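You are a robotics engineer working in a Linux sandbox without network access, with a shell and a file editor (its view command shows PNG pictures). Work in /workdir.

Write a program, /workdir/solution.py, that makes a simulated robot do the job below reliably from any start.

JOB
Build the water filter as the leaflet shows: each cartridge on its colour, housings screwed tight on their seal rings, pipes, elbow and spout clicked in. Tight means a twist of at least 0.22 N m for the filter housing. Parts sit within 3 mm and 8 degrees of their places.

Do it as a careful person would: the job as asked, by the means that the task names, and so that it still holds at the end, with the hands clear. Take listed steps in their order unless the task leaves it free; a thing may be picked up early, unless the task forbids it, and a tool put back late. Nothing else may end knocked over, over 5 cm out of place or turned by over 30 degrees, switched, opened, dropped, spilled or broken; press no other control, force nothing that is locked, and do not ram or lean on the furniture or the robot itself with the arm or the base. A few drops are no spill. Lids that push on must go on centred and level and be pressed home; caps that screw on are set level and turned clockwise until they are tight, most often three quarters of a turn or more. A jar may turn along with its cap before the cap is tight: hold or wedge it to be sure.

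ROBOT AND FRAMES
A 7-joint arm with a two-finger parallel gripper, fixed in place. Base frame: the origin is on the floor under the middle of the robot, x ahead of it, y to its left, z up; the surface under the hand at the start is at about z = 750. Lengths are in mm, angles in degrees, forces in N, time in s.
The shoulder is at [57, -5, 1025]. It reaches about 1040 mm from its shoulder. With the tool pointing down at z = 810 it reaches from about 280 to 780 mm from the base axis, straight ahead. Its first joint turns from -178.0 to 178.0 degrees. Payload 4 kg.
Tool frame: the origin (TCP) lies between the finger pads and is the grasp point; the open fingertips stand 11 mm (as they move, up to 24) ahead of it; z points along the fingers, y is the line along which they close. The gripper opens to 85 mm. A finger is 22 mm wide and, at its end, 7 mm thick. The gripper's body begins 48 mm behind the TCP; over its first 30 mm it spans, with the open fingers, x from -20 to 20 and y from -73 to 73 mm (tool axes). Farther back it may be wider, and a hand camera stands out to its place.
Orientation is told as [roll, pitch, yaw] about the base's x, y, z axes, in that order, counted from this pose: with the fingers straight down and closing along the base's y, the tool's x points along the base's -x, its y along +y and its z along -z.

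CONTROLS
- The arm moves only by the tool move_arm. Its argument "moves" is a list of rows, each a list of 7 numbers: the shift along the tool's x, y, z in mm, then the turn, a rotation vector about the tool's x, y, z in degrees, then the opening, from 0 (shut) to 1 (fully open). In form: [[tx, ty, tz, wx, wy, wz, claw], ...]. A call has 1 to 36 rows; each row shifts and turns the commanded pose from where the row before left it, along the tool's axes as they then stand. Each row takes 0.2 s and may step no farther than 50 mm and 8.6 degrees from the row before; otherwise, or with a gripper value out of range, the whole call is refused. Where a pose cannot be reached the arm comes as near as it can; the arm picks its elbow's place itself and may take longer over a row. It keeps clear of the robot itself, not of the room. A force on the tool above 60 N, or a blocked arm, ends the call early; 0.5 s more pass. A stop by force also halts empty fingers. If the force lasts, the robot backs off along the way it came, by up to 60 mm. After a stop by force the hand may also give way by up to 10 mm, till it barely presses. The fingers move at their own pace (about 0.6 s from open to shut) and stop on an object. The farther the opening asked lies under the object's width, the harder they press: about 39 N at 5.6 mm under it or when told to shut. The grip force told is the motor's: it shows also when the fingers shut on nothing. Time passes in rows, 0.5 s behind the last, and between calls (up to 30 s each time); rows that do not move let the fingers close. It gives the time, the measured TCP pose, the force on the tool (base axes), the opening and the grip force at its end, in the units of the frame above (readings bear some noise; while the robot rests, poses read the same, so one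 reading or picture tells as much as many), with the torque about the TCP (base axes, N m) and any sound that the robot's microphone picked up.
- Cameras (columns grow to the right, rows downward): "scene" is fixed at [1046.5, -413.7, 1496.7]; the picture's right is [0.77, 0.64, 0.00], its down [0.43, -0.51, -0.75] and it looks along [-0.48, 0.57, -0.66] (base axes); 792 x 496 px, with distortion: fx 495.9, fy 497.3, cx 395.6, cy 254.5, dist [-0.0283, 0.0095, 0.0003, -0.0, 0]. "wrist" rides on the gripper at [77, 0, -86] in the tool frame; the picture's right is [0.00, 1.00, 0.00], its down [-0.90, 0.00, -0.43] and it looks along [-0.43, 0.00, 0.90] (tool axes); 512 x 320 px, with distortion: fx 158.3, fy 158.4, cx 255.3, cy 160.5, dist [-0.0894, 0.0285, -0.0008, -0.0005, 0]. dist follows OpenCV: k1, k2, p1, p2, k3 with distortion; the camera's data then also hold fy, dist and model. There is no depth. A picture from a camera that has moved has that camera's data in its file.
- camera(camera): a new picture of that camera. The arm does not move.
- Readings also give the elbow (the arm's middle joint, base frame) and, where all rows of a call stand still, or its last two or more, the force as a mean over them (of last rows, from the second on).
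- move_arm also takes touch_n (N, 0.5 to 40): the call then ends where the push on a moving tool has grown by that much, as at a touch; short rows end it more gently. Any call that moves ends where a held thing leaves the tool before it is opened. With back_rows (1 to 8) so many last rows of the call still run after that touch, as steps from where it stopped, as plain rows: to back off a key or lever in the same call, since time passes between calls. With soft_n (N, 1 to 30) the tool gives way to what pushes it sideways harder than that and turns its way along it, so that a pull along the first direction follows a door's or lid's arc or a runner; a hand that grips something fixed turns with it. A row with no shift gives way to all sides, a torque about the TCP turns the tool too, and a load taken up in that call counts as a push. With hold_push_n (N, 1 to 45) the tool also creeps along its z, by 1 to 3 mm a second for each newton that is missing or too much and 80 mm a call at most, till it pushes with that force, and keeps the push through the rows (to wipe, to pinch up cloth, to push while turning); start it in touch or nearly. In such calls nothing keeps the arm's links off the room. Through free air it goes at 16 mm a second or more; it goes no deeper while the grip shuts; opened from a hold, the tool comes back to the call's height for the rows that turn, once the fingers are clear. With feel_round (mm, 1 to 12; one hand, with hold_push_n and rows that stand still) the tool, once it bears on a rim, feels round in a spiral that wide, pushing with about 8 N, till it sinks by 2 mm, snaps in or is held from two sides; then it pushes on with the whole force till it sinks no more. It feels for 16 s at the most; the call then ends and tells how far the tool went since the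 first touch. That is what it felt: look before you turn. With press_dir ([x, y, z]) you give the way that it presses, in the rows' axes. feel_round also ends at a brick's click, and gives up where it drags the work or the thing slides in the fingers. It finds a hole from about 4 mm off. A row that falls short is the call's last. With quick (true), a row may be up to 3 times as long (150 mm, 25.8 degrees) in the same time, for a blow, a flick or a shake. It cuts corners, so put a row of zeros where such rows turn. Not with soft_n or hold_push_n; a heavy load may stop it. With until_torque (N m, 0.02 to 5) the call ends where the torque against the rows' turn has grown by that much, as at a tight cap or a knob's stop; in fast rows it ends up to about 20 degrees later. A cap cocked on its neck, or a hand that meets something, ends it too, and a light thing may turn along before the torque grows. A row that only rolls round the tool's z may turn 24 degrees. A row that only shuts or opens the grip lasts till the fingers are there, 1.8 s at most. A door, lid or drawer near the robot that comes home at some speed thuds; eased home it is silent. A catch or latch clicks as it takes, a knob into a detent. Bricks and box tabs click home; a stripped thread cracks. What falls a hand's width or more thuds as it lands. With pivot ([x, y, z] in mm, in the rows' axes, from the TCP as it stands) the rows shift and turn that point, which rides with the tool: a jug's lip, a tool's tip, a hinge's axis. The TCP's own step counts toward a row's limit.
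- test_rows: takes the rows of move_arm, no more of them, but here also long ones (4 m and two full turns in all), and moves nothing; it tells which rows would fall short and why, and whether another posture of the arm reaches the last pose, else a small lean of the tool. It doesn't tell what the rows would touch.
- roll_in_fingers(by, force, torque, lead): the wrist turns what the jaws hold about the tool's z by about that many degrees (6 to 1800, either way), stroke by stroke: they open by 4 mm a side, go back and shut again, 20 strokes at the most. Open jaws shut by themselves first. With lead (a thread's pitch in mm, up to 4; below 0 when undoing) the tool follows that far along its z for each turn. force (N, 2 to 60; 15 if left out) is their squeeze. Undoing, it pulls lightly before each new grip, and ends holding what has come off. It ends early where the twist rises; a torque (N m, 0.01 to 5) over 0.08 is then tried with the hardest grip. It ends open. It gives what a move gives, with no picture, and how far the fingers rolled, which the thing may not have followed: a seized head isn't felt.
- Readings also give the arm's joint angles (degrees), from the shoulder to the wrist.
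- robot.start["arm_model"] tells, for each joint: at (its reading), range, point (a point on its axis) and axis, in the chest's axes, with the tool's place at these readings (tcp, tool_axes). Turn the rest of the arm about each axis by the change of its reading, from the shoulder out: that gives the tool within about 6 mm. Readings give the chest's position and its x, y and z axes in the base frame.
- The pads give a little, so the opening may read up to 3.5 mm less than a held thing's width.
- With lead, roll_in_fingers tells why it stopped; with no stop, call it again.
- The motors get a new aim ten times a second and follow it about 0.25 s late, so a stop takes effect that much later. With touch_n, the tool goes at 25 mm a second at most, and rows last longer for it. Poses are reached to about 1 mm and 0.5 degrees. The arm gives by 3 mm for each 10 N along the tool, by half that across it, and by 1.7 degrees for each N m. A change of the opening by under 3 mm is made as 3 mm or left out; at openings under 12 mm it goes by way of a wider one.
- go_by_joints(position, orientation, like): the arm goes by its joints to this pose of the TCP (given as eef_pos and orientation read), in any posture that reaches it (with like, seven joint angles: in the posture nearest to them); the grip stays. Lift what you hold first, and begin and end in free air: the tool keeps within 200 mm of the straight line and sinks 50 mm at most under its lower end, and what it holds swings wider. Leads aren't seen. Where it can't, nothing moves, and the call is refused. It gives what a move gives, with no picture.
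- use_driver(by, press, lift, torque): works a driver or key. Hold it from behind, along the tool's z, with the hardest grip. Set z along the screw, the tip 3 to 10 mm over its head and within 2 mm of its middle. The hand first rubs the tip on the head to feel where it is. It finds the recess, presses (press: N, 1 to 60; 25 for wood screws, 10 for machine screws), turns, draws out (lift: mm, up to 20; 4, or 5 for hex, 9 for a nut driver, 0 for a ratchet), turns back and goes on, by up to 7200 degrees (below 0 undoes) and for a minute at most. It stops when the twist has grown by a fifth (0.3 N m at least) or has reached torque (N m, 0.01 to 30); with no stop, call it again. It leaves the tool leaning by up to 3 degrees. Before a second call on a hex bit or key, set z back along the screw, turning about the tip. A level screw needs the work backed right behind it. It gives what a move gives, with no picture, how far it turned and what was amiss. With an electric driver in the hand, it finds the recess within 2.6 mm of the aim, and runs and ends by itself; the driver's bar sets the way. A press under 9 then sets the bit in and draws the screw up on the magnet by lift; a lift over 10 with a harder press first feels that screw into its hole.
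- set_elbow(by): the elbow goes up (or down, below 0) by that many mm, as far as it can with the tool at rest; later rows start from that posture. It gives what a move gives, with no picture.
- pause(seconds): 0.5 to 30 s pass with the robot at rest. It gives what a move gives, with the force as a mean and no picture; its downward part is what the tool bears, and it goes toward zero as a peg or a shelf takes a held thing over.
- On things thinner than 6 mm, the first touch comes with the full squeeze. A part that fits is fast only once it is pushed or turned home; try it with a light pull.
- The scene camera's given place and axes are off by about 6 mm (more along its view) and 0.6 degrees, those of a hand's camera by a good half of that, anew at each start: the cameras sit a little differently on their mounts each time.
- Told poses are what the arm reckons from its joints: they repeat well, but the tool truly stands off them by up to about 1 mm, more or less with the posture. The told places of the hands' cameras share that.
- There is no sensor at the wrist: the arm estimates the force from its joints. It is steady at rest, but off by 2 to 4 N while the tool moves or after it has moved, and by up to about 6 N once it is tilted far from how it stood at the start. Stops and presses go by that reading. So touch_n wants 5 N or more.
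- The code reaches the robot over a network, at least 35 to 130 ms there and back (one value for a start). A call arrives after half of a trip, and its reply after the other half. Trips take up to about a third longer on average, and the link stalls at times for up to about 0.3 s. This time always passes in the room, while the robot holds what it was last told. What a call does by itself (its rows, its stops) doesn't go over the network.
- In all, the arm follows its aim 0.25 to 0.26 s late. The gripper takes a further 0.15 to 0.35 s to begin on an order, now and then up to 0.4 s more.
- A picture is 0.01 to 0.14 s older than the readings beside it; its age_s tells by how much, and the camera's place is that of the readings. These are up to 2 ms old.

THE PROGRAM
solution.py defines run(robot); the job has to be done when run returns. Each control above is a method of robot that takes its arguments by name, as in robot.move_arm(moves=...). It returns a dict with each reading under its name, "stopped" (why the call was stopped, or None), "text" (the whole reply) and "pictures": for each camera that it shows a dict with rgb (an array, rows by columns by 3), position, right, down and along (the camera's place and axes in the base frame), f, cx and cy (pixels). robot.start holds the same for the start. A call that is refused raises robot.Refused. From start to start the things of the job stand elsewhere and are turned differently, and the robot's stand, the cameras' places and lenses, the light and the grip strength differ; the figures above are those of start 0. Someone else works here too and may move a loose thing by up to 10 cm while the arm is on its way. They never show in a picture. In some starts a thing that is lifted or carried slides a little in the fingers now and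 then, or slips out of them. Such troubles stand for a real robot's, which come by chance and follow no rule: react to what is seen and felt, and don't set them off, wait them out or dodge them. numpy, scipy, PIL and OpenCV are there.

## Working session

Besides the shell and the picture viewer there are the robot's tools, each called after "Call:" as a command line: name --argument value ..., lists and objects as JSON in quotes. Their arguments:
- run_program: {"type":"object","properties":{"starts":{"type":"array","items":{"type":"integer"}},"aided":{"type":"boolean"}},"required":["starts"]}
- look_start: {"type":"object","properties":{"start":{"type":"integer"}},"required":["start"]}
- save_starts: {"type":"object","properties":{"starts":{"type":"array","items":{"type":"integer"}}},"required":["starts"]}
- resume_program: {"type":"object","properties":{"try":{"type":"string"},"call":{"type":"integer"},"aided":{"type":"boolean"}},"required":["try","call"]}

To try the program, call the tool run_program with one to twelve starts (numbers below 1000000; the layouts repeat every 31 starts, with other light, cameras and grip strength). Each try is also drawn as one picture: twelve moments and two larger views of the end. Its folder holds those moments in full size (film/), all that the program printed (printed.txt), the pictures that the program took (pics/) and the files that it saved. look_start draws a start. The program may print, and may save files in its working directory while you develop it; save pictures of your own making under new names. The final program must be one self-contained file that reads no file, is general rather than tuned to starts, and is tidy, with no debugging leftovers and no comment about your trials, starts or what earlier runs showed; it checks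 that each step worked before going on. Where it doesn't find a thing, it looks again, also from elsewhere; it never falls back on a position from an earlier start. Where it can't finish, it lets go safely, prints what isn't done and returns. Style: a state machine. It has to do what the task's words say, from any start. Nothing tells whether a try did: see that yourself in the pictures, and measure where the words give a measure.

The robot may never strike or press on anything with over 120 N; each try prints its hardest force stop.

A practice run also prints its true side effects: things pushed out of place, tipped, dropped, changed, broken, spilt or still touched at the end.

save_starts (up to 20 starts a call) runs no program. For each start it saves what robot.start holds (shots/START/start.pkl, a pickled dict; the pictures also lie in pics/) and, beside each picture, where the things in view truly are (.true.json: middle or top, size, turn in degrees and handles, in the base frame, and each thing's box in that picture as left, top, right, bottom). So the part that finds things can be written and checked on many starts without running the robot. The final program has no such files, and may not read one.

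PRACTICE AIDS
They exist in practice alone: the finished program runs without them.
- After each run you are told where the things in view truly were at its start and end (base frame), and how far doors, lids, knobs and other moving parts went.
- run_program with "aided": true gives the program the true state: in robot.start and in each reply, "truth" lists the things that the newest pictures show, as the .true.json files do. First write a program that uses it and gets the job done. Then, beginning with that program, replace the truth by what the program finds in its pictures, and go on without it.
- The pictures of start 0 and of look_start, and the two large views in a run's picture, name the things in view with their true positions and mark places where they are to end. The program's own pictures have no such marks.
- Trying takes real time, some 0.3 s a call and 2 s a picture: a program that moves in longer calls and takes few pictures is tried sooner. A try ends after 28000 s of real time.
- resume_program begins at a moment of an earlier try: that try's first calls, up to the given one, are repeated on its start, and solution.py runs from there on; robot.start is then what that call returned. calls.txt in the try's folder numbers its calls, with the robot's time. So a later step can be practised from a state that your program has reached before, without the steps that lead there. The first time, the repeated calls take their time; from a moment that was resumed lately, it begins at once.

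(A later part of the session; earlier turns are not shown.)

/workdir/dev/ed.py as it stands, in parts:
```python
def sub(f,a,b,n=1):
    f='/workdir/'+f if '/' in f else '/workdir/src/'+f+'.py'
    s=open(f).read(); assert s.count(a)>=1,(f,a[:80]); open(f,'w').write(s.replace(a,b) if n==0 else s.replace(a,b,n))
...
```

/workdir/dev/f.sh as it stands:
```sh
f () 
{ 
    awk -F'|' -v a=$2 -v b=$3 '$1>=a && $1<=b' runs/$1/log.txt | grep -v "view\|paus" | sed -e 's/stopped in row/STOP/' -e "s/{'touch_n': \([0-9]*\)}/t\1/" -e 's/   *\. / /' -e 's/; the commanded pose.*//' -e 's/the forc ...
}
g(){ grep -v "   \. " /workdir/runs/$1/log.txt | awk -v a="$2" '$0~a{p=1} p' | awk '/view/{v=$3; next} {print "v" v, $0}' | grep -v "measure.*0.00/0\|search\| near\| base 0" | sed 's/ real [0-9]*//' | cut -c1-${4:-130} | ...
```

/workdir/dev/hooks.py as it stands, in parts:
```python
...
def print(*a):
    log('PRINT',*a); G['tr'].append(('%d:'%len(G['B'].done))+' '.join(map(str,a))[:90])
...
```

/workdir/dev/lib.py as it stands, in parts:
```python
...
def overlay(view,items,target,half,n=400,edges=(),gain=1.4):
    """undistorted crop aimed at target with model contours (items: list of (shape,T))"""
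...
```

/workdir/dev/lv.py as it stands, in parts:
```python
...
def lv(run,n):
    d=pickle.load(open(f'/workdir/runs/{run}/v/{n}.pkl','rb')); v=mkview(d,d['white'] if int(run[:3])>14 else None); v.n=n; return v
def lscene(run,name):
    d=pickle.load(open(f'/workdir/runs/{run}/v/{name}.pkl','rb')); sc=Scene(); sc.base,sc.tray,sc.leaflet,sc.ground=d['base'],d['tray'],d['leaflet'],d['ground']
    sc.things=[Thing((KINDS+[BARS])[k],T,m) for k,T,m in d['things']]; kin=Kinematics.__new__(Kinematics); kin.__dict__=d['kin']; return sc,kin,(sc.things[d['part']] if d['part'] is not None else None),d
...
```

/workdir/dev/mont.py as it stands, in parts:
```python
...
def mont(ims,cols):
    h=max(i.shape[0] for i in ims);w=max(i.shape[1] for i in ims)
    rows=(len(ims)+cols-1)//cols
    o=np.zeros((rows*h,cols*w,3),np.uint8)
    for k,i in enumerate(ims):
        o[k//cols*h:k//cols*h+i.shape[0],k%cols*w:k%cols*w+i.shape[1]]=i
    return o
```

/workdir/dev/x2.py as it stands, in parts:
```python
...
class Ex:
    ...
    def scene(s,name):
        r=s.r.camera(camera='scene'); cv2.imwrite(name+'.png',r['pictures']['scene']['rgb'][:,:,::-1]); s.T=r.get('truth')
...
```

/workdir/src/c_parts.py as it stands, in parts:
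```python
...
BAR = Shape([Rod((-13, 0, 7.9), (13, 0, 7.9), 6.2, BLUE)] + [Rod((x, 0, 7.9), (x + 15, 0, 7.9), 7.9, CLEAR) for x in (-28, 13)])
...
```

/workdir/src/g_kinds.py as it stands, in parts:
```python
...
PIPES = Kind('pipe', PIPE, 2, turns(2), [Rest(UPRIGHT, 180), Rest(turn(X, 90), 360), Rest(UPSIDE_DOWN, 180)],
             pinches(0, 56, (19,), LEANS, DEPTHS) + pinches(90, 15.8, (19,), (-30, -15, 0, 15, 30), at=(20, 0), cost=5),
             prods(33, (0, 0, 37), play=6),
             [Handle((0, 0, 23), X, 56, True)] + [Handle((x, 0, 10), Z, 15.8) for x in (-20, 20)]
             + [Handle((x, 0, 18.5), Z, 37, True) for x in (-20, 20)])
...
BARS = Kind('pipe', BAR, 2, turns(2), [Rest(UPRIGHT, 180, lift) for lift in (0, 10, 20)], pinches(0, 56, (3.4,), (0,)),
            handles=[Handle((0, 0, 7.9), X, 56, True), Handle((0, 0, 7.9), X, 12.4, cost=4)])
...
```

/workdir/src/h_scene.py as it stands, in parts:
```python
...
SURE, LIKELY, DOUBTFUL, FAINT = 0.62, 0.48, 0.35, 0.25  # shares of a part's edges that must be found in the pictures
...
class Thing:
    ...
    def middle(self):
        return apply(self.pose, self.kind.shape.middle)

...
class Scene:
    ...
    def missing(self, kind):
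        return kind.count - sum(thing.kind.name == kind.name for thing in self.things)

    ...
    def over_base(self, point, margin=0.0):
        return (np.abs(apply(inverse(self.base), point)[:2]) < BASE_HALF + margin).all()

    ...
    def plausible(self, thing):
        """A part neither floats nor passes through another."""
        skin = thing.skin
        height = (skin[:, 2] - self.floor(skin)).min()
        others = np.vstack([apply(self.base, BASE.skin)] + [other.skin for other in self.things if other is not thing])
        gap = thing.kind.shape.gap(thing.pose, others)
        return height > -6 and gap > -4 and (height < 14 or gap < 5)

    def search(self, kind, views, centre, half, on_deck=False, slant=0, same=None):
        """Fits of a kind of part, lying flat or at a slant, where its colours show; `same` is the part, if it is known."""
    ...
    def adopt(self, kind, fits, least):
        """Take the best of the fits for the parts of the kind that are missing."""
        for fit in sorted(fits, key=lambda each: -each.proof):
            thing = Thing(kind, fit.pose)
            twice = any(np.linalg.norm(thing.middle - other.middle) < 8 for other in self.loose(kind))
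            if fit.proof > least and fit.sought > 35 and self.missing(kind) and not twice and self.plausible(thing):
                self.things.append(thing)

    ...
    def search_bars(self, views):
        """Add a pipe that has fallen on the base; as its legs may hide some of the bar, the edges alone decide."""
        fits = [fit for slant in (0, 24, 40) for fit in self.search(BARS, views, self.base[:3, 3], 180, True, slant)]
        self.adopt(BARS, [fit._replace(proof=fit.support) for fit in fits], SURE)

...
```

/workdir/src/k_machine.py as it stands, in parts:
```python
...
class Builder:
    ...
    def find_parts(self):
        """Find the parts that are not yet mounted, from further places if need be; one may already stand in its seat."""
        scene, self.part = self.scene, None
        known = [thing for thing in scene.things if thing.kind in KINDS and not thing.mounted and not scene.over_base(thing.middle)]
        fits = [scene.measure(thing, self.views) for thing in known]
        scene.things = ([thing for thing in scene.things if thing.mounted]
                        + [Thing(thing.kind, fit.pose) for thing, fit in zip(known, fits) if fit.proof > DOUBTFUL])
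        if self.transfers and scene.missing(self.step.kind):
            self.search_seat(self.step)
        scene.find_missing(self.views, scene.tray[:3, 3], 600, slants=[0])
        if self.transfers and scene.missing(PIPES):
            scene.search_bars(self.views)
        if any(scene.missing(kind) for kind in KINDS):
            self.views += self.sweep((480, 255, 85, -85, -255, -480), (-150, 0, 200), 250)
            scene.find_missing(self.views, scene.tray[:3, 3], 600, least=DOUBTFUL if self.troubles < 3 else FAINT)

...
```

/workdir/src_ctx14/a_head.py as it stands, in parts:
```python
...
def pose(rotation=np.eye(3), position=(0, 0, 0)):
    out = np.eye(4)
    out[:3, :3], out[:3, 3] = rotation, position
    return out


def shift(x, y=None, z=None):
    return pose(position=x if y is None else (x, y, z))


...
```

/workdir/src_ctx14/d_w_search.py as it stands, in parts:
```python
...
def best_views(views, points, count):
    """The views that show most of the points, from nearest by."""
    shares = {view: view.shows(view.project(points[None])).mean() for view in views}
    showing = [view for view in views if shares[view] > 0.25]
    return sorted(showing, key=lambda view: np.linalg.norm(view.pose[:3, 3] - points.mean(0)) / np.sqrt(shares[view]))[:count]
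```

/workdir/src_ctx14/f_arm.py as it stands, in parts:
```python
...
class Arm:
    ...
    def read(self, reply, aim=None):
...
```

Call:
run_program --starts '[12433,12501,12457,12436,12432,27903,27910,27917,27924,27928]'

```text
start 12433: the program ran to its end; ended at 402 s after 271 calls; force stops 0; side effects: none; picture: runs/034_start12433/film.png
truly, at the start (base frame, mm): filter base middle [513.0, 273.0, 781.0], turned -45.0 degrees; seal ring middle [341.0, 237.0, 766.0], turned -45.0 degrees; sediment cartridge middle [258.0, 282.0, 805.0], turned -65.0 degrees; seal ring middle [407.0, 169.0, 766.0], turned -45.0 degrees; carbon cartridge middle [323.0, 409.0, 805.0], turned 129.0 degrees; seal ring middle [474.0, 102.0, 766.0], turned -45.0 degrees; mineral cartridge middle [194.0, 353.0, 805.0], turned 13.0 degrees; filter housing middle [660.0, 130.0, 818.0], turned -46.0 degrees; filter housing middle [670.0, -38.0, 818.0], turned -153.0 degrees; filter housing middle [609.0, 79.0, 818.0], turned -40.0 degrees; link pipe middle [427.0, 484.0, 773.0], turned -50.0 degrees; link pipe middle [306.0, 477.0, 773.0], turned 35.0 degrees; inlet elbow middle [271.0, 515.0, 763.0], turned -160.0 degrees; filter spout middle [741.0, 132.0, 769.0], turned 12.0 degrees
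truly, at the end (base frame, mm): filter base middle [513.0, 273.0, 781.0], turned -45.0 degrees; seal ring middle [341.0, 237.0, 766.0], turned -45.0 degrees; sediment cartridge middle [258.0, 282.0, 805.0], turned -65.0 degrees; seal ring middle [407.0, 169.0, 766.0], turned -45.0 degrees; carbon cartridge middle [323.0, 409.0, 805.0], turned 129.0 degrees; seal ring middle [474.0, 102.0, 766.0], turned -45.0 degrees; mineral cartridge middle [194.0, 353.0, 805.0], turned 13.0 degrees; filter housing middle [660.0, 130.0, 818.0], turned -46.0 degrees; filter housing middle [670.0, -38.0, 818.0], turned -153.0 degrees; filter housing middle [609.0, 79.0, 818.0], turned -40.0 degrees; link pipe middle [513.0, 213.0, 812.0], turned 135.0 degrees; link pipe middle [453.0, 274.0, 811.0], turned -45.0 degrees; inlet elbow middle [271.0, 515.0, 763.0], turned -160.0 degrees; filter spout middle [741.0, 132.0, 769.0], turned 12.0 degrees; filter kit tray middle [470.0, 231.0, 770.0], turned -45.0 degrees; filter leaflet middle [730.0, 430.0, 883.0], turned -37.0 degrees
done 2 t=402 real=437 0:CARRY: the pipe slipped out of the fingers | 1:CARRY: the pipe slipped out of the fingers

start 12501: the program ran to its end; ended at 490 s after 343 calls; force stops 0; side effects: none; picture: runs/034_start12501/film.png
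truly, at the start (base frame, mm): filter base middle [639.0, 299.0, 781.0], turned -45.0 degrees; seal ring middle [467.0, 262.0, 766.0], turned -45.0 degrees; sediment cartridge middle [402.0, 310.0, 805.0], turned -78.0 degrees; seal ring middle [534.0, 194.0, 766.0], turned -45.0 degrees; carbon cartridge middle [408.0, 408.0, 805.0], turned 20.0 degrees; seal ring middle [601.0, 127.0, 766.0], turned -45.0 degrees; mineral cartridge middle [298.0, 424.0, 805.0], turned -3.0 degrees; filter housing middle [821.0, 134.0, 818.0], turned 43.0 degrees; filter housing middle [771.0, 1.0, 818.0], turned -74.0 degrees; filter housing middle [699.0, 41.0, 818.0], turned -45.0 degrees; link pipe middle [485.0, 518.0, 775.0], turned 160.0 degrees; link pipe middle [279.0, 330.0, 771.0], turned -145.0 degrees; inlet elbow middle [350.0, 489.0, 763.0], turned 130.0 degrees; filter spout middle [620.0, 51.0, 766.0], turned -135.0 degrees
truly, at the end (base frame, mm): filter base middle [638.0, 299.0, 781.0], turned -45.0 degrees; seal ring middle [467.0, 262.0, 766.0], turned -45.0 degrees; sediment cartridge middle [402.0, 310.0, 805.0], turned -78.0 degrees; seal ring middle [534.0, 194.0, 766.0], turned -45.0 degrees; carbon cartridge middle [408.0, 408.0, 805.0], turned 20.0 degrees; seal ring middle [601.0, 127.0, 766.0], turned -45.0 degrees; mineral cartridge middle [298.0, 424.0, 805.0], turned -3.0 degrees; filter housing middle [821.0, 134.0, 818.0], turned 43.0 degrees; filter housing middle [771.0, 1.0, 818.0], turned -74.0 degrees; filter housing middle [699.0, 41.0, 818.0], turned -45.0 degrees; link pipe middle [639.0, 239.0, 811.0], turned 135.0 degrees; link pipe middle [579.0, 300.0, 811.0], turned 135.0 degrees; inlet elbow middle [350.0, 489.0, 763.0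], turned 130.0 degrees; filter spout middle [620.0, 51.0, 766.0], turned -135.0 degrees; filter kit tray middle [596.0, 257.0, 770.0], turned -45.0 degrees; filter leaflet middle [818.0, 489.0, 883.0], turned -38.0 degrees
done 2 t=489 real=517 0:CARRY: the pipe slipped out of the fingers | 1:CARRY: the pipe slipped out of the fingers

start 12457: the program ran to its end; ended at 594 s after 372 calls; force stops 0; side effects: none; picture: runs/034_start12457/film.png
truly, at the start (base frame, mm): filter base middle [462.0, 334.0, 781.0], turned -45.0 degrees; seal ring middle [290.0, 297.0, 766.0], turned -45.0 degrees; sediment cartridge middle [193.0, 445.0, 805.0], turned 27.0 degrees; seal ring middle [357.0, 230.0, 766.0], turned -45.0 degrees; carbon cartridge middle [256.0, 465.0, 805.0], turned 140.0 degrees; seal ring middle [424.0, 163.0, 766.0], turned -45.0 degrees; mineral cartridge middle [211.0, 530.0, 805.0], turned 63.0 degrees; filter housing middle [660.0, 169.0, 818.0], turned 43.0 degrees; filter housing middle [581.0, 25.0, 818.0], turned -129.0 degrees; filter housing middle [535.0, 117.0, 818.0], turned -77.0 degrees; link pipe middle [320.0, 520.0, 773.0], turned 162.0 degrees; link pipe middle [115.0, 515.0, 765.0], turned 116.0 degrees; inlet elbow middle [132.0, 406.0, 763.0], turned -165.0 degrees; filter spout middle [754.0, 89.0, 769.0], turned 125.0 degrees
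truly, at the end (base frame, mm): filter base middle [462.0, 335.0, 781.0], turned -45.0 degrees; seal ring middle [290.0, 296.0, 766.0], turned -43.0 degrees; sediment cartridge middle [193.0, 445.0, 805.0], turned 27.0 degrees; seal ring middle [357.0, 230.0, 766.0], turned -45.0 degrees; carbon cartridge middle [256.0, 465.0, 805.0], turned 140.0 degrees; seal ring middle [424.0, 163.0, 766.0], turned -45.0 degrees; mineral cartridge middle [670.0, -139.0, 800.0], turned -29.0 degrees; filter housing middle [660.0, 169.0, 818.0], turned 43.0 degrees; filter housing middle [581.0, 25.0, 818.0], turned -129.0 degrees; filter housing middle [535.0, 117.0, 818.0], turned -77.0 degrees; link pipe middle [462.0, 275.0, 811.0], turned -45.0 degrees; link pipe middle [402.0, 335.0, 812.0], turned -45.0 degrees; inlet elbow middle [132.0, 406.0, 763.0], turned -165.0 degrees; filter spout middle [754.0, 89.0, 769.0], turned 125.0 degrees; filter kit tray middle [419.0, 292.0, 770.0], turned -45.0 degrees; filter leaflet middle [666.0, 500.0, 883.0], turned -42.0 degrees
done 2 t=593 real=614 0:CARRY: the pipe slipped out of the fingers | 1:CARRY: the pipe slipped out of the fingers

start 12436: the program ran to its end; ended at 989 s after 637 calls; force stops 0; side effects: none; picture: runs/034_start12436/film.png
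truly, at the start (base frame, mm): filter base middle [482.0, 334.0, 781.0], turned -45.0 degrees; seal ring middle [310.0, 297.0, 766.0], turned -45.0 degrees; sediment cartridge middle [260.0, 400.0, 805.0], turned -43.0 degrees; seal ring middle [377.0, 230.0, 766.0], turned -45.0 degrees; carbon cartridge middle [212.0, 554.0, 805.0], turned 153.0 degrees; seal ring middle [444.0, 163.0, 766.0], turned -45.0 degrees; mineral cartridge middle [169.0, 456.0, 805.0], turned -131.0 degrees; filter housing middle [712.0, 192.0, 818.0], turned 130.0 degrees; filter housing middle [587.0, 45.0, 818.0], turned 159.0 degrees; filter housing middle [509.0, 99.0, 818.0], turned 129.0 degrees; link pipe middle [362.0, 532.0, 775.0], turned -45.0 degrees; link pipe middle [186.0, 272.0, 758.0], turned 112.0 degrees; inlet elbow middle [304.0, 632.0, 765.0], turned -41.0 degrees; filter spout middle [740.0, 133.0, 828.0], turned -45.0 degrees
truly, at the end (base frame, mm): filter base middle [482.0, 335.0, 781.0], turned -45.0 degrees; seal ring middle [306.0, 296.0, 766.0], turned -44.0 degrees; sediment cartridge middle [261.0, 400.0, 805.0], turned -43.0 degrees; seal ring middle [377.0, 230.0, 766.0], turned -45.0 degrees; carbon cartridge middle [212.0, 554.0, 805.0], turned 153.0 degrees; seal ring middle [444.0, 163.0, 766.0], turned -45.0 degrees; mineral cartridge middle [169.0, 456.0, 805.0], turned -131.0 degrees; filter housing middle [712.0, 192.0, 818.0], turned 130.0 degrees; filter housing middle [587.0, 45.0, 818.0], turned 159.0 degrees; filter housing middle [509.0, 99.0, 818.0], turned 129.0 degrees; link pipe middle [422.0, 335.0, 811.0], turned 135.0 degrees; link pipe middle [482.0, 275.0, 811.0], turned -45.0 degrees; inlet elbow middle [304.0, 632.0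, 765.0], turned -42.0 degrees; filter spout middle [740.0, 133.0, 828.0], turned -45.0 degrees; filter kit tray middle [439.0, 292.0, 770.0], turned -45.0 degrees; filter leaflet middle [606.0, 544.0, 883.0], turned -50.0 degrees
done 2 t=988 real=1007 0:CARRY: the pipe slipped out of the fingers | 0:CARRY: the pipe slipped out of the fingers | 0:CARRY: the pipe slipped out of the fingers | 0:CHECK: the pipe is not in its seat | 1:CARRY: the pipe slipped out of the fingers

start 12432: the program ran to its end; ended at 457 s after 302 calls; force stops 0; side effects: none; picture: runs/034_start12432/film.png
truly, at the start (base frame, mm): filter base middle [658.0, 359.0, 781.0], turned 133.0 degrees; seal ring middle [423.0, 366.0, 766.0], turned -47.0 degrees; sediment cartridge middle [443.0, 665.0, 805.0], turned 174.0 degrees; seal ring middle [488.0, 297.0, 766.0], turned -47.0 degrees; carbon cartridge middle [360.0, 470.0, 805.0], turned 25.0 degrees; seal ring middle [553.0, 228.0, 766.0], turned -47.0 degrees; mineral cartridge middle [239.0, 522.0, 805.0], turned 74.0 degrees; filter housing middle [902.0, 332.0, 813.0], turned -168.0 degrees; filter housing middle [781.0, 154.0, 818.0], turned -27.0 degrees; filter housing middle [667.0, 122.0, 818.0], turned 179.0 degrees; link pipe middle [502.0, 521.0, 773.0], turned -40.0 degrees; link pipe middle [330.0, 663.0, 771.0], turned 3.0 degrees; inlet elbow middle [350.0, 400.0, 763.0], turned 125.0 degrees; filter spout middle [855.0, 238.0, 763.0], turned 5.0 degrees; filter kit tray middle [552.0, 357.0, 770.0], turned -47.0 degrees
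truly, at the end (base frame, mm): filter base middle [658.0, 359.0, 781.0], turned 133.0 degrees; seal ring middle [423.0, 366.0, 766.0], turned -47.0 degrees; sediment cartridge middle [443.0, 665.0, 805.0], turned 174.0 degrees; seal ring middle [488.0, 297.0, 766.0], turned -47.0 degrees; carbon cartridge middle [360.0, 470.0, 805.0], turned 25.0 degrees; seal ring middle [553.0, 228.0, 766.0], turned -47.0 degrees; mineral cartridge middle [239.0, 522.0, 805.0], turned 74.0 degrees; filter housing middle [902.0, 332.0, 813.0], turned -168.0 degrees; filter housing middle [781.0, 154.0, 818.0], turned -27.0 degrees; filter housing middle [667.0, 122.0, 818.0], turned 179.0 degrees; link pipe middle [660.0, 418.0, 812.0], turned -47.0 degrees; link pipe middle [718.0, 356.0, 811.0], turned -47.0 degrees; inlet elbow middle [350.0, 400.0, 763.0], turned 125.0 degrees; filter spout middle [855.0, 238.0, 763.0], turned 9.0 degrees; filter kit tray middle [552.0, 357.0, 770.0], turned -47.0 degrees; filter leaflet middle [772.0, 608.0, 883.0], turned -38.0 degrees
done 2 t=456 real=466 0:CARRY: the pipe slipped out of the fingers | 1:CARRY: the pipe slipped out of the fingers

start 27903: the program ran to its end; ended at 412 s after 296 calls; force stops 0; side effects: none; picture: runs/034_start27903/film.png
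truly, at the start (base frame, mm): filter base middle [643.0, 210.0, 781.0], turned -44.0 degrees; seal ring middle [472.0, 170.0, 766.0], turned -44.0 degrees; sediment cartridge middle [434.0, 416.0, 805.0], turned -81.0 degrees; seal ring middle [540.0, 104.0, 766.0], turned -44.0 degrees; carbon cartridge middle [432.0, 303.0, 805.0], turned -31.0 degrees; seal ring middle [608.0, 38.0, 766.0], turned -44.0 degrees; mineral cartridge middle [341.0, 324.0, 805.0], turned 66.0 degrees; filter housing middle [810.0, 84.0, 818.0], turned -102.0 degrees; filter housing middle [834.0, -45.0, 818.0], turned -44.0 degrees; filter housing middle [755.0, -75.0, 818.0], turned 115.0 degrees; link pipe middle [588.0, 534.0, 768.0], turned -174.0 degrees; link pipe middle [443.0, 559.0, 764.0], turned 133.0 degrees; inlet elbow middle [396.0, 164.0, 765.0], turned 119.0 degrees; filter spout middle [856.0, 13.0, 763.0], turned -13.0 degrees; filter kit tray middle [601.0, 167.0, 770.0], turned -44.0 degrees
truly, at the end (base frame, mm): filter base middle [643.0, 210.0, 781.0], turned -44.0 degrees; seal ring middle [472.0, 170.0, 766.0], turned -44.0 degrees; sediment cartridge middle [434.0, 416.0, 805.0], turned -81.0 degrees; seal ring middle [540.0, 104.0, 766.0], turned -44.0 degrees; carbon cartridge middle [432.0, 303.0, 805.0], turned -31.0 degrees; seal ring middle [608.0, 38.0, 766.0], turned -44.0 degrees; mineral cartridge middle [341.0, 324.0, 805.0], turned 66.0 degrees; filter housing middle [810.0, 84.0, 818.0], turned -102.0 degrees; filter housing middle [834.0, -45.0, 818.0], turned -44.0 degrees; filter housing middle [755.0, -75.0, 818.0], turned 115.0 degrees; link pipe middle [584.0, 210.0, 811.0], turned 136.0 degrees; link pipe middle [644.0, 151.0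, 811.0], turned -44.0 degrees; inlet elbow middle [396.0, 164.0, 765.0], turned 119.0 degrees; filter spout middle [856.0, 13.0, 763.0], turned -13.0 degrees; filter kit tray middle [601.0, 167.0, 770.0], turned -44.0 degrees; filter leaflet middle [865.0, 315.0, 883.0], turned -46.0 degrees
done 2 t=411 real=478 0:CARRY: the pipe slipped out of the fingers | 1:CARRY: the pipe slipped out of the fingers

start 27910: the program ran to its end; ended at 815 s after 558 calls; force stops 0; side effects: none; picture: runs/034_start27910/film.png
truly, at the start (base frame, mm): filter base middle [568.0, 228.0, 781.0], turned -45.0 degrees; seal ring middle [396.0, 191.0, 766.0], turned -45.0 degrees; sediment cartridge middle [346.0, 286.0, 805.0], turned 59.0 degrees; seal ring middle [463.0, 124.0, 766.0], turned -45.0 degrees; carbon cartridge middle [251.0, 390.0, 805.0], turned -156.0 degrees; seal ring middle [530.0, 57.0, 766.0], turned -45.0 degrees; mineral cartridge middle [187.0, 334.0, 805.0], turned -92.0 degrees; filter housing middle [742.0, 117.0, 818.0], turned -143.0 degrees; filter housing middle [732.0, -18.0, 818.0], turned 57.0 degrees; filter housing middle [576.0, -16.0, 818.0], turned 62.0 degrees; link pipe middle [399.0, 433.0, 773.0], turned -82.0 degrees; link pipe middle [385.0, 525.0, 773.0], turned -51.0 degrees; inlet elbow middle [303.0, 238.0, 763.0], turned 74.0 degrees; filter spout middle [849.0, 104.0, 765.0], turned -152.0 degrees; filter kit tray middle [525.0, 186.0, 770.0], turned -45.0 degrees; filter leaflet middle [701.0, 426.0, 883.0], turned -47.0 degrees
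truly, at the end (base frame, mm): filter base middle [568.0, 228.0, 781.0], turned -45.0 degrees; seal ring middle [396.0, 191.0, 766.0], turned -45.0 degrees; sediment cartridge middle [346.0, 286.0, 805.0], turned 59.0 degrees; seal ring middle [463.0, 124.0, 766.0], turned -45.0 degrees; carbon cartridge middle [251.0, 390.0, 805.0], turned -156.0 degrees; seal ring middle [530.0, 57.0, 766.0], turned -45.0 degrees; mineral cartridge middle [187.0, 334.0, 805.0], turned -92.0 degrees; filter housing middle [742.0, 117.0, 818.0], turned -143.0 degrees; filter housing middle [732.0, -18.0, 818.0], turned 57.0 degrees; filter housing middle [576.0, -16.0, 818.0], turned 62.0 degrees; link pipe middle [508.0, 229.0, 811.0], turned -45.0 degrees; link pipe middle [505.0, 256.0, 799.0], turned -22.0 degrees; inlet elbow middle [303.0, 238.0, 763.0], turned 74.0 degrees; filter spout middle [849.0, 104.0, 765.0], turned -152.0 degrees
done 1 t=814 real=857 0:CARRY: the pipe slipped out of the fingers | 1:SURVEY: no pipe is found | 1:SURVEY: no pipe is found | 1:SURVEY: no pipe is found | 1:SURVEY: no pipe is found | 1:Not done: pipe

start 27917: the program ran to its end; ended at 553 s after 379 calls; force stops 0; side effects: none; picture: runs/034_start27917/film.png
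truly, at the start (base frame, mm): filter base middle [639.0, 228.0, 781.0], turned -45.0 degrees; seal ring middle [467.0, 191.0, 766.0], turned -45.0 degrees; sediment cartridge middle [384.0, 278.0, 805.0], turned -45.0 degrees; seal ring middle [534.0, 124.0, 766.0], turned -45.0 degrees; carbon cartridge middle [302.0, 336.0, 805.0], turned 170.0 degrees; seal ring middle [601.0, 57.0, 766.0], turned -45.0 degrees; mineral cartridge middle [415.0, 330.0, 805.0], turned 50.0 degrees; filter housing middle [822.0, 94.0, 818.0], turned -45.0 degrees; filter housing middle [780.0, 5.0, 818.0], turned 141.0 degrees; filter housing middle [728.0, -96.0, 818.0], turned 51.0 degrees; link pipe middle [505.0, 474.0, 773.0], turned -40.0 degrees; link pipe middle [368.0, 178.0, 771.0], turned 61.0 degrees; inlet elbow middle [332.0, 454.0, 763.0], turned 167.0 degrees; filter spout middle [904.0, -10.0, 762.0], turned -91.0 degrees; filter kit tray middle [596.0, 186.0, 770.0], turned -45.0 degrees
truly, at the end (base frame, mm): filter base middle [638.0, 228.0, 781.0], turned -45.0 degrees; seal ring middle [467.0, 191.0, 766.0], turned -45.0 degrees; sediment cartridge middle [384.0, 278.0, 805.0], turned -45.0 degrees; seal ring middle [534.0, 124.0, 766.0], turned -45.0 degrees; carbon cartridge middle [302.0, 336.0, 805.0], turned 170.0 degrees; seal ring middle [601.0, 57.0, 766.0], turned -45.0 degrees; mineral cartridge middle [415.0, 330.0, 805.0], turned 50.0 degrees; filter housing middle [822.0, 94.0, 818.0], turned -45.0 degrees; filter housing middle [780.0, 5.0, 818.0], turned 141.0 degrees; filter housing middle [728.0, -96.0, 818.0], turned 51.0 degrees; link pipe middle [579.0, 229.0, 811.0], turned -45.0 degrees; link pipe middle [639.0, 169.0, 811.0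], turned -45.0 degrees; inlet elbow middle [332.0, 454.0, 763.0], turned 167.0 degrees; filter spout middle [904.0, -10.0, 762.0], turned -91.0 degrees; filter kit tray middle [596.0, 186.0, 770.0], turned -45.0 degrees; filter leaflet middle [833.0, 389.0, 883.0], turned -55.0 degrees
done 2 t=553 real=579 0:CARRY: the pipe slipped out of the fingers | 1:CARRY: the pipe slipped out of the fingers

start 27924: the program ran to its end; ended at 984 s after 664 calls; force stops 0; side effects: none; picture: runs/034_start27924/film.png
truly, at the start (base frame, mm): filter base middle [656.0, 281.0, 781.0], turned -45.0 degrees; seal ring middle [484.0, 244.0, 766.0], turned -45.0 degrees; sediment cartridge middle [326.0, 375.0, 805.0], turned -43.0 degrees; seal ring middle [551.0, 177.0, 766.0], turned -45.0 degrees; carbon cartridge middle [387.0, 480.0, 805.0], turned -128.0 degrees; seal ring middle [618.0, 109.0, 766.0], turned -45.0 degrees; mineral cartridge middle [439.0, 393.0, 805.0], turned -160.0 degrees; filter housing middle [859.0, 160.0, 818.0], turned 118.0 degrees; filter housing middle [692.0, -20.0, 818.0], turned -157.0 degrees; filter housing middle [747.0, 63.0, 818.0], turned -142.0 degrees; link pipe middle [496.0, 460.0, 773.0], turned 120.0 degrees; link pipe middle [500.0, 580.0, 771.0], turned 9.0 degrees; inlet elbow middle [305.0, 465.0, 763.0], turned -144.0 degrees; filter spout middle [973.0, 36.0, 765.0], turned 119.0 degrees
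truly, at the end (base frame, mm): filter base middle [656.0, 281.0, 781.0], turned -45.0 degrees; seal ring middle [484.0, 244.0, 766.0], turned -45.0 degrees; sediment cartridge middle [326.0, 375.0, 805.0], turned -43.0 degrees; seal ring middle [550.0, 175.0, 766.0], turned -41.0 degrees; carbon cartridge middle [387.0, 480.0, 805.0], turned -128.0 degrees; seal ring middle [618.0, 109.0, 766.0], turned -45.0 degrees; mineral cartridge middle [439.0, 393.0, 805.0], turned -160.0 degrees; filter housing middle [859.0, 160.0, 818.0], turned 118.0 degrees; filter housing middle [692.0, -20.0, 818.0], turned -157.0 degrees; filter housing middle [747.0, 63.0, 818.0], turned -142.0 degrees; link pipe middle [656.0, 222.0, 812.0], turned 135.0 degrees; link pipe middle [596.0, 281.0, 812.0], turned -45.0 degrees; inlet elbow middle [305.0, 465.0, 763.0], turned -145.0 degrees; filter spout middle [973.0, 36.0, 765.0], turned 119.0 degrees; filter kit tray middle [613.0, 239.0, 770.0], turned -45.0 degrees; filter leaflet middle [808.0, 490.0, 883.0], turned -57.0 degrees
done 2 t=984 real=875 0:CARRY: the pipe slipped out of the fingers | 1:CARRY: the pipe slipped out of the fingers | 1:CARRY: the pipe slipped out of the fingers | 1:PICK: a move ended early: stopped in row 3: the force on the tool changed by as much as wa | 1:PICK: a move ended early: stopped in row 3: the force on the tool changed by as much as wa | 1:PICK: a move ended early: stopped in row 3: the force on the tool changed by as much as wa

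start 27928: the program ran to its end; ended at 655 s after 429 calls; force stops 0; side effects: none; picture: runs/034_start27928/film.png
truly, at the start (base frame, mm): filter base middle [568.0, 370.0, 781.0], turned -45.0 degrees; seal ring middle [396.0, 332.0, 766.0], turned -45.0 degrees; sediment cartridge middle [334.0, 380.0, 805.0], turned 146.0 degrees; seal ring middle [463.0, 265.0, 766.0], turned -45.0 degrees; carbon cartridge middle [342.0, 548.0, 805.0], turned 104.0 degrees; seal ring middle [530.0, 198.0, 766.0], turned -45.0 degrees; mineral cartridge middle [206.0, 486.0, 805.0], turned 124.0 degrees; filter housing middle [731.0, 204.0, 818.0], turned -48.0 degrees; filter housing middle [745.0, 76.0, 818.0], turned 163.0 degrees; filter housing middle [586.0, 97.0, 818.0], turned 98.0 degrees; link pipe middle [473.0, 618.0, 771.0], turned -128.0 degrees; link pipe middle [381.0, 696.0, 771.0], turned -118.0 degrees; inlet elbow middle [303.0, 615.0, 768.0], turned 138.0 degrees; filter spout middle [890.0, 209.0, 758.0], turned 125.0 degrees; filter kit tray middle [525.0, 327.0, 770.0], turned -45.0 degrees
truly, at the end (base frame, mm): filter base middle [568.0, 370.0, 781.0], turned -45.0 degrees; seal ring middle [396.0, 332.0, 766.0], turned -45.0 degrees; sediment cartridge middle [334.0, 380.0, 805.0], turned 146.0 degrees; seal ring middle [463.0, 265.0, 766.0], turned -45.0 degrees; carbon cartridge middle [342.0, 548.0, 805.0], turned 104.0 degrees; seal ring middle [530.0, 198.0, 766.0], turned -45.0 degrees; mineral cartridge middle [206.0, 486.0, 805.0], turned 124.0 degrees; filter housing middle [731.0, 204.0, 818.0], turned -48.0 degrees; filter housing middle [745.0, 76.0, 818.0], turned 163.0 degrees; filter housing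 middle [586.0, 97.0, 818.0], turned 98.0 degrees; link pipe middle [568.0, 310.0, 811.0], turned 135.0 degrees; link pipe middle [508.0, 370.0, 811.0], turned 135.0 degrees; inlet elbow middle [303.0, 615.0, 768.0], turned 137.0 degrees; filter spout middle [890.0, 209.0, 758.0], turned 125.0 degrees; filter kit tray middle [525.0, 327.0, 770.0], turned -45.0 degrees; filter leaflet middle [743.0, 566.0, 883.0], turned -42.0 degrees
done 2 t=654 real=654 0:CARRY: the pipe slipped out of the fingers | 0:PICK: the fingers closed to 0 mm, not on the pipe | 1:CARRY: the pipe slipped out of the fingers
```

```bash
cd /workdir; . dev/f.sh; g 034_start27910 "DROP" 100 120 | grep -v "atseat\|inhand" | head -24; ls runs/034_start27910/v | grep -v "^[0-9]" | tr '\n' ' '; echo; g 034_start27924 "NEXT_STEP 1" 200 120 | grep "plan \|PRINT\|measure pipe\|SHOVE\|DROP" | head -40
```

```text
v 69|116 DROP 0.92
v 74|125 PRINT CARRY: the pipe slipped out of the fingers
v 74|125 RECOVER 0 pipe
v 75|126 SURVEY 0 pipe
v30 106|159  measure pipe 0.01/203 moved [-1.4 0.3 1.2] at [382.3 524.7 794.3] up [0.05, 0.1, 0.99]
v50 166|233 NEXT_STEP 0 pipe
v50 166|233 LOCATE 0 pipe
v52 173|268  measure pipe 0.93/146 moved [-0.2 -0.7 -0.0] at [398.4 432.7 773.3] up [-0.0, 0.0, 1.0]
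v52 173|268 PLAN 0 pipe
v52 173|268  plan pipe seat yaw 0 cost 0.1 w56 gc0.0 lean 0>0 r 588>556
v52 173|268 PICK 0 pipe
v53 179|278  measure pipe 0.96/251 moved [-0.2 0.1 0.1] at [398.2 432.7 773.3] up [-0.0, 0.0, 1.0]
v53 184|286 CARRY 0 pipe
v54 189|295 SEAT 0 pipe
v56 207|314 CHECK 0 pipe
v58 213|319 NEXT_STEP 1 pipe
v58 213|319 SURVEY 1 pipe
v86 298|415 PRINT SURVEY: no pipe is found
v86 298|415 RECOVER 1 pipe
v86 299|445 SURVEY 1 pipe
v114 384|538 PRINT SURVEY: no pipe is found
v114 384|538 RECOVER 1 pipe
v114 385|568 SURVEY 1 pipe
v142 470|661 PRINT SURVEY: no pipe is found
plan18.pkl plan52.pkl step0.pkl step1.pkl 
v59 234|341  measure pipe 0.93/192 moved [0.8 -0.9 -1.1] at [169.0 521.5 757.7] up [0.0, 1.0, -0.0]
v59 234|341  plan pipe seat yaw 0 cost 4.3 w56 gc1.1 lean 30>59 r 556>676
v60 239|354  measure pipe 0.92/312 moved [0.1 -0.3 0.2] at [169.1 521.2 757.9] up [0.0, 1.0, 0.0]
v61 246|363 DROP 0.92
v61 251|373 PRINT CARRY: the pipe slipped out of the fingers
v71 283|408  measure pipe 0.00/172 moved [0.0 0.0 0.0] at [169.7 521.0 778.4] up [0.01, 1.0, 0.01]
v75 296|426  measure pipe 0.98/150 moved [-0.0 -0.2 -0.2] at [574.1 192.0 772.0] up [0.3, 0.86, 0.42]
v75 296|426  plan pipe park cost 10.3 w15 gc1.4 lean 5>5 r 592>681
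v76 301|439  measure pipe 0.99/183 moved [-0.0 0.1 0.0] at [574.0 192.1 772.0] up [0.31, 0.86, 0.4]
v80 331|485  measure pipe 0.92/193 moved [-2.6 -1.8 0.1] at [292.4 626.9 757.7] up [0.0, 1.0, 0.0]
v80 331|485  plan pipe seat yaw 0 cost 3.5 w56 gc1.1 lean 44>44 r 686>677
v81 336|499  measure pipe 0.87/348 moved [-0.5 0.0 -0.0] at [291.9 626.9 757.6] up [0.0, 1.0, 0.0]
v82 345|515 PRINT CARRY: the pipe slipped out of the fingers
v92 377|554  measure pipe 0.00/252 moved [0.0 0.0 0.0] at [291.3 626.3 776.7] up [0.04, 1.0, 0.01]
v96 390|577  measure pipe 1.00/57 moved [-0.1 -0.5 0.3] at [620.7 293.4 799.7] up [0.04, 0.06, 1.0]
v96 390|577  plan pipe park cost 12.5 w12 gc7.4 lean 27>26 r 689>689
v97 395|588  measure pipe 0.96/96 moved [-0.4 0.0 -0.1] at [620.4 293.4 799.6] up [0.04, 0.05, 1.0]
v97 397|592 PRINT PICK: a move ended early: stopped in row 3: the force on the tool changed by as much as was asked; the
v111 443|655  measure pipe 0.98/53 moved [-0.2 -0.5 -0.1] at [620.4 294.2 799.5] up [-0.04, 0.58, 0.81]
v111 443|655  plan pipe park cost 14.1 w12 gc7.4 lean 27>27 r 690>537
v112 448|669  measure pipe 0.92/74 moved [0.5 0.2 -0.2] at [620.9 294.5 799.3] up [-0.0, 0.58, 0.81]
v112 450|672 PRINT PICK: a move ended early: stopped in row 3: the force on the tool changed by as much as was asked; th
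v126 496|734  measure pipe 0.96/57 moved [-0.0 -0.3 -0.0] at [620.9 294.0 799.9] up [0.03, 0.49, 0.87]
v126 496|734  plan pipe park cost 15.4 w12 gc7.4 lean 27>15 r 690>692
v127 502|745  measure pipe 0.95/97 moved [-0.3 0.1 -0.3] at [620.6 294.1 799.6] up [0.04, 0.47, 0.88]
v127 504|748 PRINT PICK: a move ended early: stopped in row 3: the force on the tool changed by as much as was asked; th
v141 550|806  measure pipe 0.96/54 moved [-0.7 -0.3 -0.3] at [619.9 294.9 799.4] up [-0.05, 0.72, 0.69]
v141 550|806  plan pipe park cost 16.4 w12 gc6.9 lean 14>14 r 689>533
v142 555|819  measure pipe 0.77/85 moved [0.6 0.2 -0.1] at [620.4 295.2 799.3] up [-0.03, 0.72, 0.69]
v158 622|912  measure pipe 0.90/198 moved [0.8 -0.7 -0.9] at [168.9 511.4 757.7] up [-0.0, 1.0, 0.0]
v158 622|912  plan pipe seat yaw 0 cost 4.4 w56 gc1.1 lean 29>59 r 530>676
v159 627|928  measure pipe 0.88/315 moved [-0.4 0.1 0.1] at [168.5 511.5 757.8] up [-0.0, 1.0, 0.0]
```

```bash
cd /workdir; cat > dev/t38.py <<'E'
exec(open('/workdir/dev/lv.py').read().split("if __name__")[0])
ims=[]
for run,st,a,true in (('034_start27910','step0',21,(505,256,799)),('034_start27910','step1',59,(505,256,799))):
    sc,kin,_,d=lscene(run,st); V=[lv(run,n) for n in range(a,a+10)]
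    sc.things=[t for t in sc.things if t.kind is not PIPES or t.mounted]
    t=time.time(); fits=[f for s in (0,24,40) for f in sc.search(BARS,V,sc.base[:3,3],180,True,s)]
    fits.sort(key=lambda f:-f.support*(f.sought>15)); print(run,[v.n for v in V][::9],'%.1fs'%(time.time()-t))
    seen=[]
    for f in fits:
        th=Thing(BARS,f.pose)
        if any(np.linalg.norm(th.middle-m)<2.5 for m in seen): continue
        seen.append(th.middle)
        if len(seen)<6: print('   p%.2f s%.2f n%d'%(f.proof,f.support,f.sought),th.middle.round(),'d%.0f'%np.linalg.norm(th.middle-true),'ax',f.pose[:3,0].round(2),sc.plausible(th))
    b=best_views(V,Thing(BARS,shift(true)).skin,4)
    ims+=[overlay(v,[(BAR,fits[0].pose)],np.array(true,float),55,n=250,gain=1.0) for v in b]
cv2.imwrite('/workdir/dev/z.png',mont(ims,4))
E
python3 dev/t38.py
```

```text
034_start27910 [21, 30] 5.0s
   p0.90 s0.97 n79 [498. 253. 821.] d23 ax [-0.63  0.77 -0.01] False
   p0.75 s0.75 n20 [723. 298. 812.] d222 ax [-0.13  0.97 -0.2 ] False
   p0.65 s0.65 n35 [744. 280. 804.] d240 ax [-0.15  0.99 -0.  ] False
   p0.60 s0.60 n30 [721. 311. 800.] d222 ax [ 0.15 -0.99 -0.04] False
   p0.49 s0.58 n31 [722. 301. 807.] d222 ax [-0.07  1.    0.06] False
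034_start27910 [59, 68] 5.0s
   p0.98 s0.98 n73 [509. 266. 800.] d11 ax [ 0.93 -0.36 -0.06] True
   p0.65 s0.65 n26 [723. 301. 809.] d222 ax [-0.19  0.97 -0.16] False
   p0.58 s0.58 n38 [744. 280. 803.] d241 ax [-0.13  0.98  0.14] False
   p0.54 s0.54 n35 [721. 310. 800.] d223 ax [-0.17  0.98  0.02] False
   p0.05 s0.38 n69 [586. 152. 805.] d131 ax [-0.68  0.73 -0.09] False
```

View /workdir/dev/z.png

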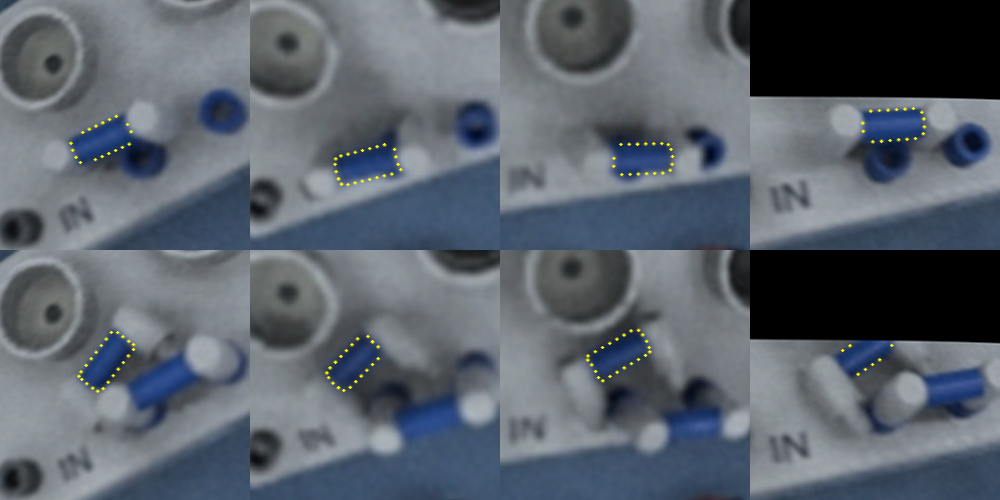

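```bash
cd /workdir; cat > /tmp/e.py <<'E'
exec(open('/workdir/dev/ed.py').read())
sub('h_scene',"""        self.adopt(BARS, [fit._replace(proof=fit.support) for fit in fits], SURE)""",
"""        self.adopt(BARS, [fit._replace(proof=fit.support) for fit in fits if self.over_base(fit.pose[:3, 3], 10)], SURE)""")
sub('h_scene',"""        \"\"\"A part neither floats nor passes through another.\"\"\"""","""        \"\"\"A part neither passes through another nor floats, but for a bar on its unseen legs.\"\"\"""")
sub('h_scene',"(height < 14 or gap < 5)","(height < 14 or gap < 5 or thing.kind is BARS)")
sub('k_machine',"if self.transfers and scene.missing(PIPES):","if self.origin and scene.missing(PIPES):")
E
python3 /tmp/e.py; grep -n "self.origin" src/k_machine.py
```

```text
63:        self.part = self.transfer = self.origin = self.grip = self.stroke_ends = None
157:        if self.origin and scene.missing(PIPES):
266:            self.origin = Origin(thing.pose, tool)
611:        load, origin = self.mover.load, self.origin
624:        elif mover.holds() and self.origin and mover.lift(max(25.0, self.goal_tool()[2, 3] + self.transfer.place.rise - arm.aim[2, 3])):
625:            self.transfer, self.origin = self.transfer._replace(place=self.way_back()), None
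```

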